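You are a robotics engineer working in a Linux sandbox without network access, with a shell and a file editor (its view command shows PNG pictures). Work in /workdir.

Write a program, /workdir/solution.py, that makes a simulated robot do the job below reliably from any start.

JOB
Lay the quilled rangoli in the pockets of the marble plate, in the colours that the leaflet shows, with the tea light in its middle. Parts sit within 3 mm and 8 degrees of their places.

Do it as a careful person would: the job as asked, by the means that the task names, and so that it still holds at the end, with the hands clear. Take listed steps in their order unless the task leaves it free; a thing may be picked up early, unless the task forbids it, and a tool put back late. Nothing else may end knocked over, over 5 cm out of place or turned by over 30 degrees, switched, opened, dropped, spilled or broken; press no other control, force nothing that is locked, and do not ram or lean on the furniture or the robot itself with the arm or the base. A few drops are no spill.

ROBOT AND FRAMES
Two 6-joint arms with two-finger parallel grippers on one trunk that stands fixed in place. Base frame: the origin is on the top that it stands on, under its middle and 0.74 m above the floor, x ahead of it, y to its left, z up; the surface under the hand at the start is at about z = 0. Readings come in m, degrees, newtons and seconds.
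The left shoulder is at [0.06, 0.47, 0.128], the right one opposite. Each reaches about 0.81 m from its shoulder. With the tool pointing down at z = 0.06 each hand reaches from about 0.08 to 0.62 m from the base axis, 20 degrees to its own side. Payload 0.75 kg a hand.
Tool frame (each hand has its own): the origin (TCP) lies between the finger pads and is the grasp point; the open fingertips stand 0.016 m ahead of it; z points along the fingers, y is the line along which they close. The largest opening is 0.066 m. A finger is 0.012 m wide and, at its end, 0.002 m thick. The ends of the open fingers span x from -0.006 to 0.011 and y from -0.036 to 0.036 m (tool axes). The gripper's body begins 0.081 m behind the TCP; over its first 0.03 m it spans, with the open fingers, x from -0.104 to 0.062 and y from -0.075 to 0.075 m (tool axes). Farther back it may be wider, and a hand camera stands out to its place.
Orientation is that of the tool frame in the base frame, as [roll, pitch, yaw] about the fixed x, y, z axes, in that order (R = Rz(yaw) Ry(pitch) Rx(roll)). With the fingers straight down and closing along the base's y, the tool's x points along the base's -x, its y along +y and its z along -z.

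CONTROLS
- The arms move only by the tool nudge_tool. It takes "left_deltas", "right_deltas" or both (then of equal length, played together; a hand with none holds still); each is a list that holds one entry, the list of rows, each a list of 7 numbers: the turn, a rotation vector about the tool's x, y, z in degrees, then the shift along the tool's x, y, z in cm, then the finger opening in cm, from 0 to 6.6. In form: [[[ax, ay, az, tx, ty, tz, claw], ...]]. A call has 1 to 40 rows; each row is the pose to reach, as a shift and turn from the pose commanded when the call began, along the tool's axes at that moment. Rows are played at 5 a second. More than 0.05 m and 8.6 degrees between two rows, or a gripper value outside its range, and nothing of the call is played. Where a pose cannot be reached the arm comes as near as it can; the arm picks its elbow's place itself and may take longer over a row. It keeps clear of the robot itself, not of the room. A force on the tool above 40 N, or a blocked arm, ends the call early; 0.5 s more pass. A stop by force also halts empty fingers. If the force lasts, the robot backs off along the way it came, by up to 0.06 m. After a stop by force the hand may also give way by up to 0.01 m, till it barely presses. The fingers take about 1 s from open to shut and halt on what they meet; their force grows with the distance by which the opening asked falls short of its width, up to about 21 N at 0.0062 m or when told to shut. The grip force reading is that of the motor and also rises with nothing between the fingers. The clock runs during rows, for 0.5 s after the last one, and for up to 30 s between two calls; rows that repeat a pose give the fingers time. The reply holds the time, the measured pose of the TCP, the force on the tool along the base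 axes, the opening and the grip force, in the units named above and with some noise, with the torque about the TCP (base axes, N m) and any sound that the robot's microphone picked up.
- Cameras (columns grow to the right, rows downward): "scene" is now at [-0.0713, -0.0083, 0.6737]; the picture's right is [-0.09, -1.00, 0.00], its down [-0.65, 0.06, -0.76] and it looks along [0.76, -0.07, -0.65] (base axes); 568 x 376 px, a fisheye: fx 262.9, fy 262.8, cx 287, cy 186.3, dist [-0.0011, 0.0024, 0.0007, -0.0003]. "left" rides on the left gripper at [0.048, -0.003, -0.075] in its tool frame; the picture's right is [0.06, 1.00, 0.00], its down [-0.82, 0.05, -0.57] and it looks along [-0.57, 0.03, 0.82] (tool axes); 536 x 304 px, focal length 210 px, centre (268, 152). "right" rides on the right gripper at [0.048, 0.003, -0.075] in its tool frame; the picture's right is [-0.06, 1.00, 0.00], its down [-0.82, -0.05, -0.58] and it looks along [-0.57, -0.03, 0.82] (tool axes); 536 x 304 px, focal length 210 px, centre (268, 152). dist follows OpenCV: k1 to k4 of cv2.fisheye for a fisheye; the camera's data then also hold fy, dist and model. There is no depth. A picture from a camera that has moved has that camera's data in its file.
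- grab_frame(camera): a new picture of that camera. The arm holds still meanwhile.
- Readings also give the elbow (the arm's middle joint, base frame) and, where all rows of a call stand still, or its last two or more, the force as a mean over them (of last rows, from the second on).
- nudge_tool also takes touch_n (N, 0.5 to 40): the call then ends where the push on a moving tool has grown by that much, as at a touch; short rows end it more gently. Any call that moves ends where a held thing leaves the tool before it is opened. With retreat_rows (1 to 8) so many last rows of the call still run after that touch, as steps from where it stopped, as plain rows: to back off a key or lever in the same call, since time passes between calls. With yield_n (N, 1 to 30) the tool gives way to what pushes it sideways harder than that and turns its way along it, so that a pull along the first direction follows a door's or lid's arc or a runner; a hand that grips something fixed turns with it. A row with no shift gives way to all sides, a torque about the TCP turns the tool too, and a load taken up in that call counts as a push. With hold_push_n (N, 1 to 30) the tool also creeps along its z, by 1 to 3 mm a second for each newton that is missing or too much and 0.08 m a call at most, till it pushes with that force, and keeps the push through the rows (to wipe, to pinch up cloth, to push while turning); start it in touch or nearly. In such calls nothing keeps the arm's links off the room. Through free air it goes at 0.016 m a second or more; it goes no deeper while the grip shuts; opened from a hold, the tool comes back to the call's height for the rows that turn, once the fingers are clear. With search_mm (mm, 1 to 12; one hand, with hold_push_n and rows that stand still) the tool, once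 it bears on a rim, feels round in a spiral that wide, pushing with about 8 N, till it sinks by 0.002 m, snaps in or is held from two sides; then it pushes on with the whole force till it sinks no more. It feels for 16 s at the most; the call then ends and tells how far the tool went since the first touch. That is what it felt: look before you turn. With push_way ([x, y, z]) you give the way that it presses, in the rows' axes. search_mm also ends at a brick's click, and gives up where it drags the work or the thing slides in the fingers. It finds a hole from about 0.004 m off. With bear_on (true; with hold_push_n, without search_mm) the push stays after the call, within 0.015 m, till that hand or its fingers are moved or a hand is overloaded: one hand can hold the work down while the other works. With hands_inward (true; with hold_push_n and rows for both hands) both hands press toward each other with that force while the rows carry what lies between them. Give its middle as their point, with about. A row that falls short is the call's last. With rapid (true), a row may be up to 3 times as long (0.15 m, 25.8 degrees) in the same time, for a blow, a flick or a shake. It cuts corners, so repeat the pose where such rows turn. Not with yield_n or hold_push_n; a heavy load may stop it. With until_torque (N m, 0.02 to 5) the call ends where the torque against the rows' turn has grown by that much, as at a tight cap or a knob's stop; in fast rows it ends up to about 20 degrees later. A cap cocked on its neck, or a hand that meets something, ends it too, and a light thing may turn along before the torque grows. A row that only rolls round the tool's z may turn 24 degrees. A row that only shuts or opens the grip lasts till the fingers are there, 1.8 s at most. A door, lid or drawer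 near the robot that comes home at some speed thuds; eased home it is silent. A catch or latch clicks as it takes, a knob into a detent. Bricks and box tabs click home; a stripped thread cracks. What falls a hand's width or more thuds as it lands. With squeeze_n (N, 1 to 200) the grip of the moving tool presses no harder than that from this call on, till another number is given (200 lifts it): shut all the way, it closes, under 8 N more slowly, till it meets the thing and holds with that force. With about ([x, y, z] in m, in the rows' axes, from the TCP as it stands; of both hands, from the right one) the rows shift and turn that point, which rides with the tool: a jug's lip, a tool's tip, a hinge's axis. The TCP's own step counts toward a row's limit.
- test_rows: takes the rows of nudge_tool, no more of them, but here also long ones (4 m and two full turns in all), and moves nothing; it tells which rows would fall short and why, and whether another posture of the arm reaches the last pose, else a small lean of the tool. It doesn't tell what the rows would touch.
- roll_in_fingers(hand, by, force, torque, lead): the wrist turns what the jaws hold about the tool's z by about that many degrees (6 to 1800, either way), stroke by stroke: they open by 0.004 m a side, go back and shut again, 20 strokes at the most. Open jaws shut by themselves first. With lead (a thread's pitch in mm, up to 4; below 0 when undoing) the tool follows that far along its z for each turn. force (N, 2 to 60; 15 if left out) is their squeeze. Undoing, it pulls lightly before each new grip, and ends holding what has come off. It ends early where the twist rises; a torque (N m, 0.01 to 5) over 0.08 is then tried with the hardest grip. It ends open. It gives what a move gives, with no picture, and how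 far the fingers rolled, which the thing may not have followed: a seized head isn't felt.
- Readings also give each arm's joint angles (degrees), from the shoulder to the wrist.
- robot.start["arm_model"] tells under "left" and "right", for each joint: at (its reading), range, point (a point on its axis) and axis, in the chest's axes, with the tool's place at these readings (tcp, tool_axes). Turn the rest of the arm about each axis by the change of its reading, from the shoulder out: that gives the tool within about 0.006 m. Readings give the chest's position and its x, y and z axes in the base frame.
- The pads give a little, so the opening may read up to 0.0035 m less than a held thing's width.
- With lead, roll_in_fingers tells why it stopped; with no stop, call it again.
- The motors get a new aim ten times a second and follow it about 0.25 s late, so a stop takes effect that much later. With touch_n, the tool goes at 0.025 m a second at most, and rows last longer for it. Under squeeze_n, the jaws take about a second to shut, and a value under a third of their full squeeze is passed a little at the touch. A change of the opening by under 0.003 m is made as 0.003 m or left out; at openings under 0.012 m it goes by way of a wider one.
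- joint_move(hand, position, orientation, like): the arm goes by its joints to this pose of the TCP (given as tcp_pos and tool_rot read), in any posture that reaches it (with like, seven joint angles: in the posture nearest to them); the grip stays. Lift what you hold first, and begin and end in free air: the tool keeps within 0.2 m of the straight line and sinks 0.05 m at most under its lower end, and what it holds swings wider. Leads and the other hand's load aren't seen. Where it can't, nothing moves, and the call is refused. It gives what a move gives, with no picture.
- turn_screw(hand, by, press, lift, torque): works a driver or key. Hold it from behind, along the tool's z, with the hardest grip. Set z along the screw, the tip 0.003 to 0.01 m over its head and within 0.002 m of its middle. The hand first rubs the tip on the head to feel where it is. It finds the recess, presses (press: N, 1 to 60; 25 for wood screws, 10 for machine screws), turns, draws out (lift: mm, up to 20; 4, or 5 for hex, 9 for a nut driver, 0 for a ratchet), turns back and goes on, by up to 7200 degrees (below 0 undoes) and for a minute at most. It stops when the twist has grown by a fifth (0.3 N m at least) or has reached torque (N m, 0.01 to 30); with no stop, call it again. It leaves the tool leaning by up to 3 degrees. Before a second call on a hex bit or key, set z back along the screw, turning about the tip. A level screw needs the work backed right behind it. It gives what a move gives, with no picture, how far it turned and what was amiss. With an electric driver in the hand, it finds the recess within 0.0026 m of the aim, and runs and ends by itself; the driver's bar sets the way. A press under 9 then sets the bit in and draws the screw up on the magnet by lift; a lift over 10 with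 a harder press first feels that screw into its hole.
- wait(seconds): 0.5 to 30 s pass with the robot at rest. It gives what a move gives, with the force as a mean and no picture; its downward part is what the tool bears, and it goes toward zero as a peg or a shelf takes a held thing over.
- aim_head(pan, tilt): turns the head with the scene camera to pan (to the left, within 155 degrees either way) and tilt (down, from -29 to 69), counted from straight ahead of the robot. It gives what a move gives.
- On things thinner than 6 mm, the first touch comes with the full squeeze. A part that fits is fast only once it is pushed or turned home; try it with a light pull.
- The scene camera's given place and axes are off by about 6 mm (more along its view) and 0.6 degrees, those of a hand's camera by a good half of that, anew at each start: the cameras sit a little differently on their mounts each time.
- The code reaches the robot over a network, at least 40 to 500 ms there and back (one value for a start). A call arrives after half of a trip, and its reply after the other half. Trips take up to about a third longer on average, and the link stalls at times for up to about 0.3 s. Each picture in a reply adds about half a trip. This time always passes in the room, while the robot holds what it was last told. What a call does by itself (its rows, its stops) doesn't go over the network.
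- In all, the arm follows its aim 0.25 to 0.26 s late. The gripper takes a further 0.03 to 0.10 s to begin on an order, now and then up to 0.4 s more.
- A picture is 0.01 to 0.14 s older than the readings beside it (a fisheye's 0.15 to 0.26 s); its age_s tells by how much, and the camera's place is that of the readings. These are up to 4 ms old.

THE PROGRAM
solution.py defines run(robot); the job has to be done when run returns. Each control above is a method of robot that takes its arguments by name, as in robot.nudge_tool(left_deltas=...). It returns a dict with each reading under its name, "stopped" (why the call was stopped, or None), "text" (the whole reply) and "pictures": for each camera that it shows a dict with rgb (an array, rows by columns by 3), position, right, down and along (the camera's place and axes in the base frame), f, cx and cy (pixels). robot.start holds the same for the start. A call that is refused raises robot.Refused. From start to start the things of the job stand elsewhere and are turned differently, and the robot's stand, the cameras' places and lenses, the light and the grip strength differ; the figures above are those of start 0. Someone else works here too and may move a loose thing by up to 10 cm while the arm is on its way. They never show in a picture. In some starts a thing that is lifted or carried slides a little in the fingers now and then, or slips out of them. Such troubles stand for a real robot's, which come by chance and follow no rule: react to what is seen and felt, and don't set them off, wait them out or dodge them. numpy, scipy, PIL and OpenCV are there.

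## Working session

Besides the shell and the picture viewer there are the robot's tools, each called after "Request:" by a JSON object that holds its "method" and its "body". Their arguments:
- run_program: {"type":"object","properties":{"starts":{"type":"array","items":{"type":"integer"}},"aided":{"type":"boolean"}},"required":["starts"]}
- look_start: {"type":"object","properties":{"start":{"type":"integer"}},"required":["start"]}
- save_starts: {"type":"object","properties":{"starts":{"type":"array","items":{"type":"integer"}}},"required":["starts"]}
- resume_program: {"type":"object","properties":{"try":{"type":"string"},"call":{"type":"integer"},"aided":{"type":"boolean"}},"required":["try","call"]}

Start 0 reads:
time_s: 0.0
left_tcp_pos: [0.3361, 0.1054, 0.2109]
left_tool_rot: [179.3, -0.6, 179.7]
left_ft_force: [0.5, 0.7, -0.1]
left_ft_torque: [0.0, -0.02, 0.0]
left_grip_width: 0.0659
left_gripper_force: 0.0
left_joint angles: [52.8, 20.7, 0.0, 65.0, 0.1, 95.3, 52.4]
left_elbow: [0.158, 0.3411, 0.3882]
right_tcp_pos: [0.3073, -0.1737, 0.2598]
right_tool_rot: [-179.3, -0.5, -179.8]
right_ft_force: [0.1, 0.1, 0.1]
right_ft_torque: [0.01, 0.01, 0.02]
right_grip_width: 0.0659
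right_gripper_force: 0.1
right_joint angles: [50.2, 6.1, 0.0, 76.3, 0.0, 98.4, 49.9]
right_elbow: [0.119, -0.4002, 0.42]
chest position: [0.0002, -0.0002, 0.128]
chest axes: [[1.0, 0.0004, 0.0], [-0.0004, 1.0, 0.0], [0.0, 0.0, 1.0]]
head pan, tilt: [-5.3, 40.5]
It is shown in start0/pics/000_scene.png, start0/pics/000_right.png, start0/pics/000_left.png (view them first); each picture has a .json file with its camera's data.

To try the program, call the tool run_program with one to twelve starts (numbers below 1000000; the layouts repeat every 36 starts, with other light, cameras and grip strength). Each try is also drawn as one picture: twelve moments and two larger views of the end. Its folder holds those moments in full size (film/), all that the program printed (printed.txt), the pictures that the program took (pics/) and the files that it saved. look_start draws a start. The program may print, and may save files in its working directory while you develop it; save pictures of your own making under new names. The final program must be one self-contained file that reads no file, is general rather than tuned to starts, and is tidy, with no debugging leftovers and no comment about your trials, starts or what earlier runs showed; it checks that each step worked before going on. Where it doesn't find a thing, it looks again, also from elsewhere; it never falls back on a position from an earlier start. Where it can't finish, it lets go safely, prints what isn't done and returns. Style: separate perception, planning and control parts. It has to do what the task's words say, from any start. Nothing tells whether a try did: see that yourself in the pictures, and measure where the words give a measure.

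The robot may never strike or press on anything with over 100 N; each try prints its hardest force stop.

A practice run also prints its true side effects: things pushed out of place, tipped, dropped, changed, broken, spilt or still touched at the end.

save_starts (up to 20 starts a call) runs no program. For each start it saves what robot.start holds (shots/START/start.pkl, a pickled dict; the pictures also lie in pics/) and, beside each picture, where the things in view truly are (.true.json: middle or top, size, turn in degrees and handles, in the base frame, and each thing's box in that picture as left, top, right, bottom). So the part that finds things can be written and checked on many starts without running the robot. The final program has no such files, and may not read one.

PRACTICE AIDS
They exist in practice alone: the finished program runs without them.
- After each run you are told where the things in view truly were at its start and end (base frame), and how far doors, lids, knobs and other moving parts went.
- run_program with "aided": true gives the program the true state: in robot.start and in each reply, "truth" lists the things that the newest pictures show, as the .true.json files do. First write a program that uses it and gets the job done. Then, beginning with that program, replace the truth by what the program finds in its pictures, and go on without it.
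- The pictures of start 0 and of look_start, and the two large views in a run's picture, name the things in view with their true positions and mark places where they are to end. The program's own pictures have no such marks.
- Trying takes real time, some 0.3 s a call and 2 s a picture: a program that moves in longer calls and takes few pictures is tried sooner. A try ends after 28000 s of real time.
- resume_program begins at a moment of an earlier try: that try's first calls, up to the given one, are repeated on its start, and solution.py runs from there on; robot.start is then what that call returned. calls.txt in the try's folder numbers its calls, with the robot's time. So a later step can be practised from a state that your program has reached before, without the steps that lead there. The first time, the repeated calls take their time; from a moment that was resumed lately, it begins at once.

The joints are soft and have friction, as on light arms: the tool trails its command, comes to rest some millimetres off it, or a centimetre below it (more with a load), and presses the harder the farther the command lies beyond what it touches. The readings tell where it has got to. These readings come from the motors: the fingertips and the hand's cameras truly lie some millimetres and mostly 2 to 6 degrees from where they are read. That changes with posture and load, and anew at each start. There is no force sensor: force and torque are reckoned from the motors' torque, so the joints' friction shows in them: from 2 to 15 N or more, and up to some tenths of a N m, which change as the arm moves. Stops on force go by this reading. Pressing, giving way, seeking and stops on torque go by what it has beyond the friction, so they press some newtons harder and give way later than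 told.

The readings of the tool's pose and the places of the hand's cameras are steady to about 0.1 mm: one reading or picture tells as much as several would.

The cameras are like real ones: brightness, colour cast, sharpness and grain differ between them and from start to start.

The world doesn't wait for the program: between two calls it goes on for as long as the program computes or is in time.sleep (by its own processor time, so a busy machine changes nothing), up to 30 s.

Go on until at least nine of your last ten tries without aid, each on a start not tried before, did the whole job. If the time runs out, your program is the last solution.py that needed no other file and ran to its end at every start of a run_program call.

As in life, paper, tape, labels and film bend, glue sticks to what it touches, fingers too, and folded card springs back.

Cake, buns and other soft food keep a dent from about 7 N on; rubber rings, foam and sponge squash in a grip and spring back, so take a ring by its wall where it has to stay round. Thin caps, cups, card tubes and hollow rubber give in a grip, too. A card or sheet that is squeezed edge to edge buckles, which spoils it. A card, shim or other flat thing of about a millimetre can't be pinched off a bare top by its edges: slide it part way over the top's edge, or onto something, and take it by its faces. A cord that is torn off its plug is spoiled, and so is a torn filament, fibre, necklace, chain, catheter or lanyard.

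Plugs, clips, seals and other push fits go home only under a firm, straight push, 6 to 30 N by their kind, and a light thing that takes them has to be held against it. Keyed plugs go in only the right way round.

```bash
cd /workdir; ls -laR . | head -60; for f in start0/pics/*.json; do echo $f; cat $f; echo; done; nproc; free -g; python3 -V
```

```text
.:
total 16
drwxr-xr-x  4 agent agent 4096 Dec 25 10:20 .
drwxr-xr-x 22 root  root  4096 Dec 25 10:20 ..
drwxr-xr-x  2 agent agent 4096 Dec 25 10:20 pics
drwxr-xr-x  3 agent agent 4096 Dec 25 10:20 start0

./pics:
total 8
drwxr-xr-x 2 agent agent 4096 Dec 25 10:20 .
drwxr-xr-x 4 agent agent 4096 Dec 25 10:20 ..

./start0:
total 12
drwxr-xr-x 3 agent agent 4096 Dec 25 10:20 .
drwxr-xr-x 4 agent agent 4096 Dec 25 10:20 ..
drwxr-xr-x 2 agent agent 4096 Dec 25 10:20 pics

./start0/pics:
total 800
drwxr-xr-x 2 agent agent   4096 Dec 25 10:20 .
drwxr-xr-x 3 agent agent   4096 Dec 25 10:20 ..
-rw-r--r-- 1 agent agent    197 Jan  1  1970 000_left.json
-rw-r--r-- 1 agent agent 240765 Jan  1  1970 000_left.png
-rw-r--r-- 1 agent agent    201 Jan  1  1970 000_right.json
-rw-r--r-- 1 agent agent 219874 Jan  1  1970 000_right.png
-rw-r--r-- 1 agent agent    276 Jan  1  1970 000_scene.json
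-rw-r--r-- 1 agent agent 332029 Jan  1  1970 000_scene.png
start0/pics/000_left.json
{"position": [0.2884, 0.1019, 0.2855], "right": [-0.0536, 0.9985, 0.012], "down": [0.8229, 0.0373, 0.5669], "along": [0.5656, 0.0402, -0.8237], "f": 210.2, "cx": 268.0, "cy": 152.0, "age_s": 0.044}
start0/pics/000_right.json
{"position": [0.2601, -0.1685, 0.3349], "right": [0.0562, 0.9984, -0.0126], "down": [0.8213, -0.0391, 0.5691], "along": [0.5677, -0.0424, -0.8221], "f": 210.2, "cx": 268.0, "cy": 152.0, "age_s": 0.047}
start0/pics/000_scene.json
{"position": [-0.0713, -0.0083, 0.6737], "right": [-0.0927, -0.9957, 0.0], "down": [-0.6472, 0.0603, -0.7599], "along": [0.7567, -0.0705, -0.65], "f": 262.9, "cx": 287.0, "cy": 186.3, "fy": 262.8, "dist": [-0.0011, 0.0024, 0.0007, -0.0003], "model": "fisheye", "age_s": 0.247}
2
               total        used        free      shared  buff/cache   available
Mem:               3           0           3           0           0           3
Swap:              0           0           0
Python 3.13.15
```

View /workdir/start0/pics/000_scene.png

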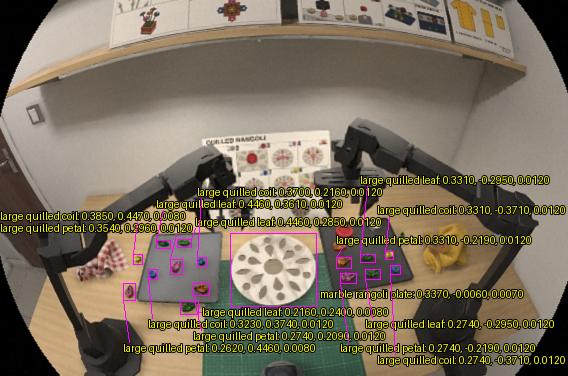

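View /workdir/start0/pics/000_left.png

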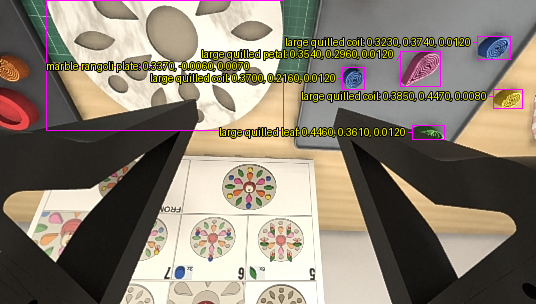

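View /workdir/start0/pics/000_right.png

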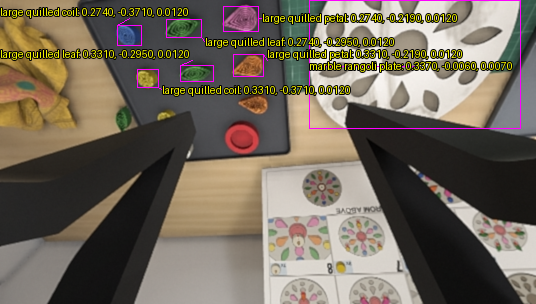

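Request:
{"method": "save_starts", "body": {"starts": [0,1,2,3,4,5,6,7,8,9,10,11,12,13,14,15,16,17]}}

```text
shots/0: start.pkl, pics/000_scene.true.json, pics/000_right.true.json, pics/000_left.true.json
shots/1: start.pkl, pics/000_scene.true.json, pics/000_right.true.json, pics/000_left.true.json
shots/2: start.pkl, pics/000_scene.true.json, pics/000_right.true.json, pics/000_left.true.json
shots/3: start.pkl, pics/000_scene.true.json, pics/000_right.true.json, pics/000_left.true.json
shots/4: start.pkl, pics/000_scene.true.json, pics/000_right.true.json, pics/000_left.true.json
shots/5: start.pkl, pics/000_scene.true.json, pics/000_right.true.json, pics/000_left.true.json
shots/6: start.pkl, pics/000_scene.true.json, pics/000_right.true.json, pics/000_left.true.json
shots/7: start.pkl, pics/000_scene.true.json, pics/000_right.true.json, pics/000_left.true.json
shots/8: start.pkl, pics/000_scene.true.json, pics/000_right.true.json, pics/000_left.true.json
shots/9: start.pkl, pics/000_scene.true.json, pics/000_right.true.json, pics/000_left.true.json
shots/10: start.pkl, pics/000_scene.true.json, pics/000_right.true.json, pics/000_left.true.json
shots/11: start.pkl, pics/000_scene.true.json, pics/000_right.true.json, pics/000_left.true.json
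shots/12: start.pkl, pics/000_scene.true.json, pics/000_right.true.json, pics/000_left.true.json
shots/13: start.pkl, pics/000_scene.true.json, pics/000_right.true.json, pics/000_left.true.json
shots/14: start.pkl, pics/000_scene.true.json, pics/000_right.true.json, pics/000_left.true.json
shots/15: start.pkl, pics/000_scene.true.json, pics/000_right.true.json, pics/000_left.true.json
shots/16: start.pkl, pics/000_scene.true.json, pics/000_right.true.json, pics/000_left.true.json
shots/17: start.pkl, pics/000_scene.true.json, pics/000_right.true.json, pics/000_left.true.json
```

Request:
{"method": "look_start", "body": {"start": 1}}

```text
time_s: 0.0
left_tcp_pos: [0.335, 0.1077, 0.2121]
left_tool_rot: [179.3, -0.6, 179.7]
left_ft_force: [0.1, -0.4, 0.2]
left_ft_torque: [-0.01, -0.01, 0.02]
left_grip_width: 0.066
left_gripper_force: 0.1
left_joint angles: [52.7, 20.1, 0.0, 65.5, 0.1, 95.3, 52.4]
left_elbow: [0.156, 0.3429, 0.389]
right_tcp_pos: [0.3254, -0.1349, 0.2418]
right_tool_rot: [-179.4, -0.7, -179.6]
right_ft_force: [0.2, 0.3, -0.5]
right_ft_torque: [0.01, -0.01, 0.01]
right_grip_width: 0.066
right_gripper_force: 0.1
right_joint angles: [51.6, 14.6, 0.0, 68.1, 0.2, 98.2, 51.2]
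right_elbow: [0.1431, -0.3661, 0.403]
chest position: [0.0001, -0.0002, 0.1281]
chest axes: [[1.0, 0.0, 0.0], [0.0, 1.0, 0.0], [0.0, 0.0, 1.0]]
head pan, tilt: [-4.4, 68.7]
pictures: runs/002_start1/pics/000_scene.png, runs/002_start1/pics/000_right.png, runs/002_start1/pics/000_left.png
```

```bash
cd /workdir; ls -R shots/0; cat shots/0/pics/000_scene.true.json; echo; python3 -c "
import pickle
d=pickle.load(open('shots/0/start.pkl','rb'))
for k,v in d.items():
    if k=='pictures':
        for c,p in v.items(): print(c,{a:(b.shape if a=='rgb' else b) for a,b in p.items()})
    else: print(k,v)
"; pip list 2>/dev/null
```

```text
shots/0:
pics
start.pkl

shots/0/pics:
000_left.json
000_left.png
000_left.true.json
000_right.json
000_right.png
000_right.true.json
000_scene.json
000_scene.png
000_scene.true.json
{"time_s": 0.0, "things": [{"name": "marble rangoli plate", "centre": [0.337, -0.006, 0.007], "size": [0.25, 0.25, 0.014], "yaw": -83.0, "tilt": 0, "foot_top_z": [0.0, 0.014], "box": [230, 233, 316, 306]}, {"name": "large quilled petal", "centre": [0.354, 0.296, 0.012], "size": [0.044, 0.027, 0.015], "yaw": 151.0, "tilt": 0, "foot_top_z": [0.004, 0.019], "box": [170, 259, 182, 274]}, {"name": "large quilled leaf", "centre": [0.216, 0.24, 0.008], "size": [0.046, 0.019, 0.015], "yaw": -62.0, "tilt": 0, "foot_top_z": [0.0, 0.015], "box": [180, 301, 198, 314]}, {"name": "large quilled coil", "centre": [0.323, 0.374, 0.012], "size": [0.023, 0.023, 0.015], "yaw": -95.0, "tilt": 0, "foot_top_z": [0.004, 0.019], "box": [148, 269, 157, 279]}, {"name": "large quilled petal", "centre": [0.274, 0.209, 0.012], "size": [0.044, 0.027, 0.015], "yaw": -93.0, "tilt": 0, "foot_top_z": [0.004, 0.019], "box": [193, 283, 209, 295]}, {"name": "large quilled leaf", "centre": [0.446, 0.285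, 0.012], "size": [0.046, 0.019, 0.015], "yaw": -93.0, "tilt": 0, "foot_top_z": [0.004, 0.019], "box": [177, 239, 191, 247]}, {"name": "large quilled coil", "centre": [0.385, 0.447, 0.008], "size": [0.023, 0.023, 0.015], "yaw": -136.0, "tilt": 0, "foot_top_z": [0.0, 0.015], "box": [133, 254, 142, 264]}, {"name": "large quilled petal", "centre": [0.262, 0.446, 0.008], "size": [0.044, 0.027, 0.015], "yaw": -177.0, "tilt": 0, "foot_top_z": [0.0, 0.015], "box": [123, 283, 135, 300]}, {"name": "large quilled leaf", "centre": [0.446, 0.361, 0.012], "size": [0.046, 0.019, 0.015], "yaw": 83.0, "tilt": 0, "foot_top_z": [0.004, 0.019], "box": [156, 240, 170, 248]}, {"name": "large quilled coil", "centre": [0.37, 0.216, 0.012], "size": [0.023, 0.023, 0.015], "yaw": -20.0, "tilt": 0, "foot_top_z": [0.004, 0.019], "box": [197, 257, 206, 266]}, {"name": "large quilled petal", "centre": [0.331, -0.219, 0.012], "size": [0.044, 0.027, 0.015], "yaw": 101.0, "tilt": 0, "foot_top_z": [0.004, 0.019], "box": [336, 257, 351, 268]}, {"name": "large quilled leaf", "centre": [0.274, -0.295, 0.012], "size": [0.046, 0.019, 0.015], "yaw": -80.0, "tilt": 0, "foot_top_z": [0.004, 0.019], "box": [365, 269, 380, 279]}, {"name": "large quilled coil", "centre": [0.331, -0.371, 0.012], "size": [0.023, 0.023, 0.015], "yaw": -90.0, "tilt": 0, "foot_top_z": [0.004, 0.019], "box": [385, 251, 393, 259]}, {"name": "large quilled petal", "centre": [0.274, -0.219, 0.012], "size": [0.044, 0.027, 0.015], "yaw": 95.0, "tilt": 0, "foot_top_z": [0.004, 0.019], "box": [340, 273, 356, 283]}, {"name": "large quilled leaf", "centre": [0.331, -0.295, 0.012], "size": [0.046, 0.019, 0.015], "yaw": -88.0, "tilt": 0, "foot_top_z": [0.004, 0.019], "box": [360, 254, 375, 262]}, {"name": "large quilled coil", "centre": [0.274, -0.371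, 0.012], "size": [0.023, 0.023, 0.015], "yaw": -96.0, "tilt": 0, "foot_top_z": [0.004, 0.019], "box": [390, 265, 400, 274]}]}
stopped None
text time_s: 0.0
left_tcp_pos: [0.3361, 0.1054, 0.2109]
left_tool_rot: [179.3, -0.6, 179.7]
left_ft_force: [0.5, 0.7, -0.1]
left_ft_torque: [0.0, -0.02, 0.0]
left_grip_width: 0.0659
left_gripper_force: 0.0
left_joint angles: [52.8, 20.7, 0.0, 65.0, 0.1, 95.3, 52.4]
left_elbow: [0.158, 0.3411, 0.3882]
right_tcp_pos: [0.3073, -0.1737, 0.2598]
right_tool_rot: [-179.3, -0.5, -179.8]
right_ft_force: [0.1, 0.1, 0.1]
right_ft_torque: [0.01, 0.01, 0.02]
right_grip_width: 0.0659
right_gripper_force: 0.1
right_joint angles: [50.2, 6.1, 0.0, 76.3, 0.0, 98.4, 49.9]
right_elbow: [0.119, -0.4002, 0.42]
chest position: [0.0002, -0.0002, 0.128]
chest axes: [[1.0, 0.0004, 0.0], [-0.0004, 1.0, 0.0], [0.0, 0.0, 1.0]]
head pan, tilt: [-5.3, 40.5]
time_s 0.0
left_tcp_pos [0.3361, 0.1054, 0.2109]
left_tool_rot [179.3, -0.6, 179.7]
left_ft_force [0.5, 0.7, -0.1]
left_ft_torque [0.0, -0.02, 0.0]
left_grip_width 0.0659
left_gripper_force 0.0
left_joint angles [52.8, 20.7, 0.0, 65.0, 0.1, 95.3, 52.4]
left_elbow [0.158, 0.3411, 0.3882]
right_tcp_pos [0.3073, -0.1737, 0.2598]
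right_tool_rot [-179.3, -0.5, -179.8]
right_ft_force [0.1, 0.1, 0.1]
right_ft_torque [0.01, 0.01, 0.02]
right_grip_width 0.0659
right_gripper_force 0.1
right_joint angles [50.2, 6.1, 0.0, 76.3, 0.0, 98.4, 49.9]
right_elbow [0.119, -0.4002, 0.42]
chest position [0.0002, -0.0002, 0.128]
chest axes [[1.0, 0.0004, 0.0], [-0.0004, 1.0, 0.0], [0.0, 0.0, 1.0]]
head pan, tilt [-5.3, 40.5]
scene {'position': array([-0.0713, -0.0083,  0.6737]), 'right': array([-0.0927, -0.9957,  0.    ]), 'down': array([-0.6472,  0.0603, -0.7599]), 'along': array([ 0.7567, -0.0705, -0.65  ]), 'f': 262.9, 'cx': 287.0, 'cy': 186.3, 'fy': 262.8, 'dist': array([-0.0011,  0.0024,  0.0007, -0.0003]), 'model': 'fisheye', 'age_s': 0.247, 'rgb': (376, 568, 3)}
right {'position': array([ 0.2601, -0.1685,  0.3349]), 'right': array([ 0.0562,  0.9984, -0.0126]), 'down': array([ 0.8213, -0.0391,  0.5691]), 'along': array([ 0.5677, -0.0424, -0.8221]), 'f': 210.2, 'cx': 268.0, 'cy': 152.0, 'age_s': 0.047, 'rgb': (304, 536, 3)}
left {'position': array([0.2884, 0.1019, 0.2855]), 'right': array([-0.0536,  0.9985,  0.012 ]), 'down': array([0.8229, 0.0373, 0.5669]), 'along': array([ 0.5656,  0.0402, -0.8237]), 'f': 210.2, 'cx': 268.0, 'cy': 152.0, 'age_s': 0.044, 'rgb': (304, 536, 3)}
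arm_model {'left': {'at': [52.82, 20.67, 0.0, 64.96, 0.14, 95.32, 52.43], 'range': [[-175.0, 175.0], [-104.0, 70.0], [0.0, 0.0], [2.0, 178.0], [-175.0, 175.0], [-105.0, 126.0], [-175.0, 175.0]], 'point': [[0.06, 0.47, -0.048], [0.06, 0.47, 0.0], [0.06, 0.47, 0.0], [0.1577, 0.3413, 0.2597], [0.2782, 0.1824, 0.275], [0.3384, 0.1029, 0.2826], [0.3372, 0.1042, 0.1779]], 'axis': [[0.0, 0.0, -1.0], [0.7967, 0.6043, 0.0], [0.0, 0.0, 0.0], [0.7967, 0.6043, 0.0], [-0.6026, 0.7944, -0.0762], [0.7968, 0.6042, -0.0024], [0.0119, -0.0117, 0.9999]], 'slides': [False, False, False, False, False, False, False], 'tcp': [0.3361, 0.1053, 0.0829], 'tool_axes': [[-0.9999, 0.0062, 0.0112], [0.0063, 0.9999, 0.0116], [-0.0111, 0.0117, -0.9999]]}, 'right': {'at': [50.2, 6.14, 0.0, 76.3, -0.04, 98.4, 49.95], 'range': [[-175.0, 175.0], [-104.0, 70.0], [0.0, 0.0], [2.0, 178.0], [-175.0, 175.0], [-105.0, 126.0], [-175.0, 175.0]], 'point': [[0.06, -0.47, -0.048], [0.06, -0.47, 0.0], [0.06, -0.47, 0.0], [0.1184, -0.3998, 0.2919], [0.2454, -0.2475, 0.3183], [0.3088, -0.1714, 0.3314], [0.3079, -0.1726, 0.2267]], 'axis': [[0.0, 0.0, 1.0], [-0.7683, 0.6401, 0.0], [0.0, 0.0, 0.0], [-0.7683, 0.6401, 0.0], [0.6345, 0.7616, 0.1315], [-0.7682, 0.6402, -0.0008], [-0.0088, -0.0117, -0.9999]], 'slides': [False, False, False, False, False, False, False], 'tcp': [0.3071, -0.1737, 0.1317], 'tool_axes': [[-1.0, -0.0035, 0.008], [-0.0036, 0.9999, -0.0117], [-0.008, -0.0117, -0.9999]]}}
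```

View /workdir/runs/002_start1/pics/000_scene.png

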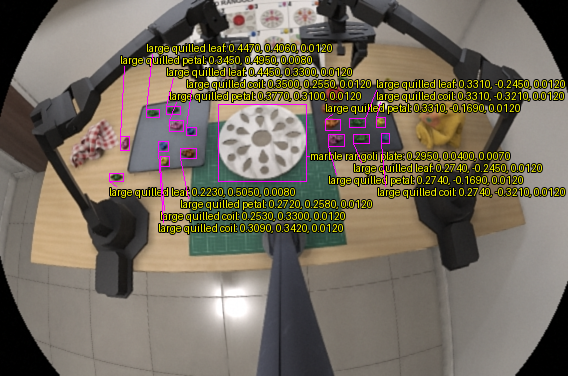

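```bash
cd /workdir; mkdir -p v; cat > up.py <<'E'
import sys, cv2
# up.py src dst scale [x0 y0 x1 y1]
a=sys.argv
im=cv2.imread(a[1]); s=float(a[3])
if len(a)>4:
    x0,y0,x1,y1=map(int,a[4:8]); im=im[y0:y1,x0:x1]
cv2.imwrite(a[2],cv2.resize(im,None,fx=s,fy=s,interpolation=cv2.INTER_CUBIC))
E
python3 up.py shots/0/pics/000_scene.png v/a.png 4 100 120 480 376;python3 up.py shots/0/pics/000_left.png v/b.png 2.6; python3 -c "import numpy,scipy,cv2,PIL;print(numpy.__version__,scipy.__version__,cv2.__version__,PIL.__version__)"; python3 -c "import matplotlib"; python3 -c "import torch"; python3 -c "import sklearn"; which gcc g++
```

```text
2.3.5 1.16.1 4.12.0 12.3.0Traceback (most recent call last):
  File "<string>", line 1, in <module>
    import matplotlib
ModuleNotFoundError: No module named 'matplotlib'
Traceback (most recent call last):
  File "<string>", line 1, in <module>
    import torch
ModuleNotFoundError: No module named 'torch'
Traceback (most recent call last):
  File "<string>", line 1, in <module>
    import sklearn
ModuleNotFoundError: No module named 'sklearn'
which: no gcc in (/usr/local/sbin:/usr/local/bin:/usr/sbin:/usr/bin:/sbin:/bin)
which: no g++ in (/usr/local/sbin:/usr/local/bin:/usr/sbin:/usr/bin:/sbin:/bin)
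```

View /workdir/v/a.png

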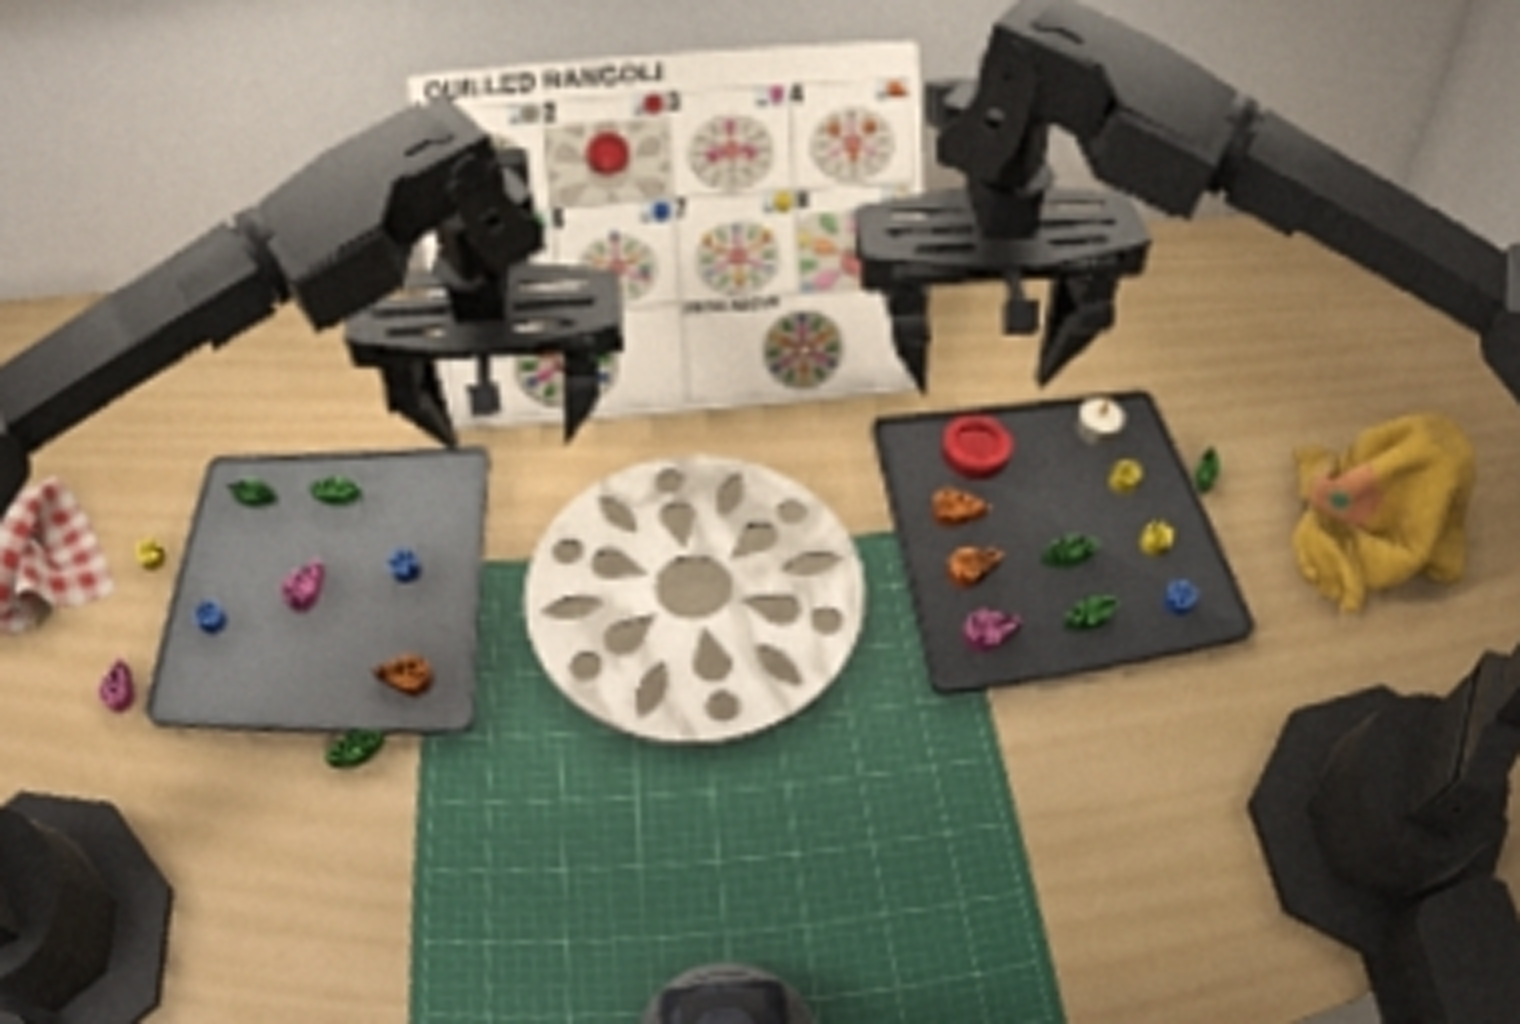

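View /workdir/v/b.png

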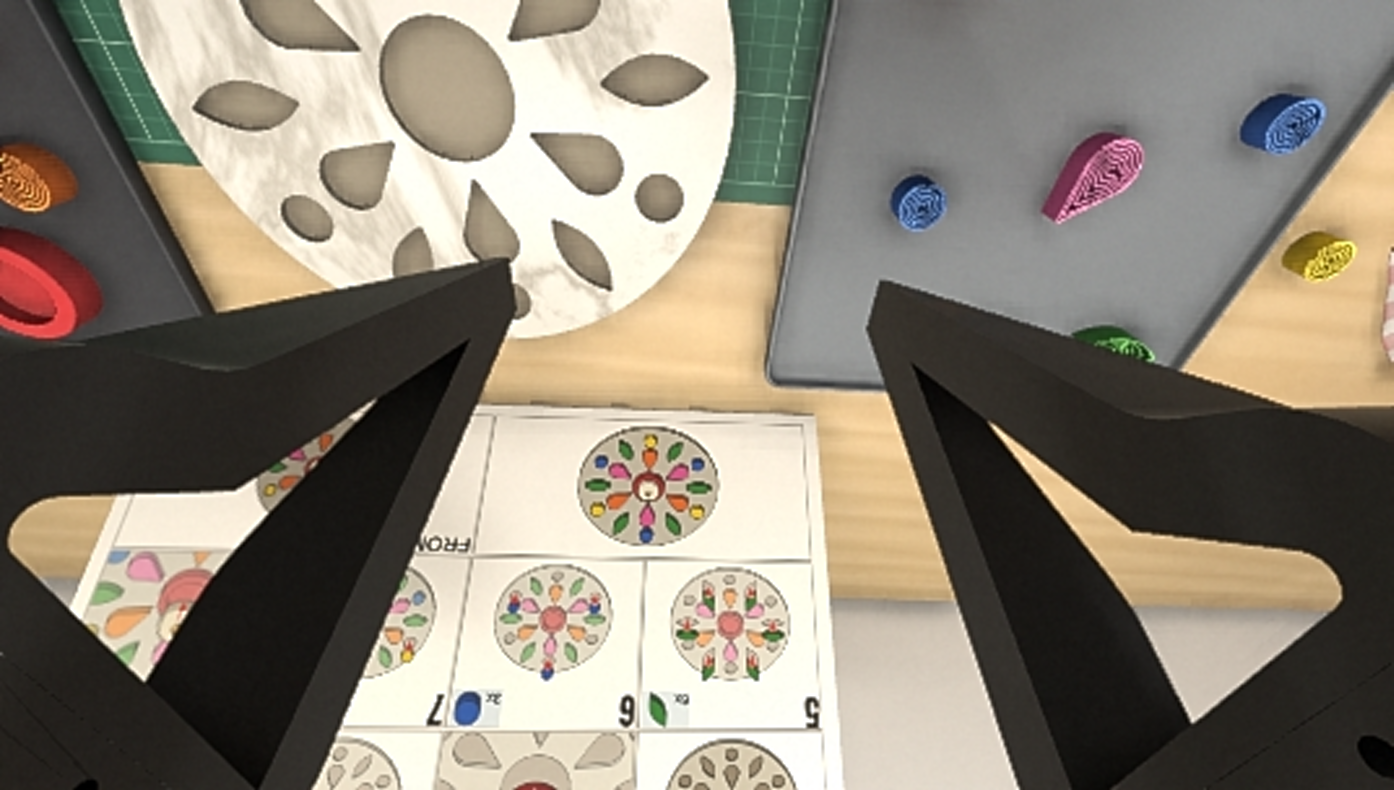

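Request:
{"method": "save_starts", "body": {"starts": [18,19,20,21,22,23,24,25,26,27,28,29,30,31,32,33,34,35]}}

```text
shots/18: start.pkl, pics/000_scene.true.json, pics/000_right.true.json, pics/000_left.true.json
shots/19: start.pkl, pics/000_scene.true.json, pics/000_right.true.json, pics/000_left.true.json
shots/20: start.pkl, pics/000_scene.true.json, pics/000_right.true.json, pics/000_left.true.json
shots/21: start.pkl, pics/000_scene.true.json, pics/000_right.true.json, pics/000_left.true.json
shots/22: start.pkl, pics/000_scene.true.json, pics/000_right.true.json, pics/000_left.true.json
shots/23: start.pkl, pics/000_scene.true.json, pics/000_right.true.json, pics/000_left.true.json
shots/24: start.pkl, pics/000_scene.true.json, pics/000_right.true.json, pics/000_left.true.json
shots/25: start.pkl, pics/000_scene.true.json, pics/000_right.true.json, pics/000_left.true.json
shots/26: start.pkl, pics/000_scene.true.json, pics/000_right.true.json, pics/000_left.true.json
shots/27: start.pkl, pics/000_scene.true.json, pics/000_right.true.json, pics/000_left.true.json
shots/28: start.pkl, pics/000_scene.true.json, pics/000_right.true.json, pics/000_left.true.json
shots/29: start.pkl, pics/000_scene.true.json, pics/000_right.true.json, pics/000_left.true.json
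shots/30: start.pkl, pics/000_scene.true.json, pics/000_right.true.json, pics/000_left.true.json
shots/31: start.pkl, pics/000_scene.true.json, pics/000_right.true.json, pics/000_left.true.json
shots/32: start.pkl, pics/000_scene.true.json, pics/000_right.true.json, pics/000_left.true.json
shots/33: start.pkl, pics/000_scene.true.json, pics/000_right.true.json, pics/000_left.true.json
shots/34: start.pkl, pics/000_scene.true.json, pics/000_right.true.json, pics/000_left.true.json
shots/35: start.pkl, pics/000_scene.true.json, pics/000_right.true.json, pics/000_left.true.json
```

```bash
cd /workdir; cat > mont.py <<'E'
import cv2, numpy as np, sys
def mont(ims, cols):
    h=max(i.shape[0] for i in ims); w=max(i.shape[1] for i in ims)
    rows=(len(ims)+cols-1)//cols
    out=np.zeros((rows*h,cols*w,3),np.uint8)
    for k,i in enumerate(ims):
        out[k//cols*h:k//cols*h+i.shape[0],k%cols*w:k%cols*w+i.shape[1]]=i
    return out
if __name__=='__main__':
    # mont.py out cols scale files
    s=float(sys.argv[3]); ims=[]
    for f in sys.argv[4:]:
        im=cv2.resize(cv2.imread(f),None,fx=s,fy=s,interpolation=cv2.INTER_CUBIC if s>1 else cv2.INTER_AREA)
        cv2.putText(im,f[-32:],(2,12),0,0.4,(0,255,255),1); ims.append(im)
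    cv2.imwrite(sys.argv[1],mont(ims,int(sys.argv[2])))
E
python3 mont.py v/a.png 3 1 shots/{1,2,3,4,5,6,7,8,9}/pics/000_scene.png; python3 mont.py v/b.png 3 1 shots/{1,2,3,4,5,6,7,8,9,10,11,12}/pics/000_left.png
```

```text
(no output)
```

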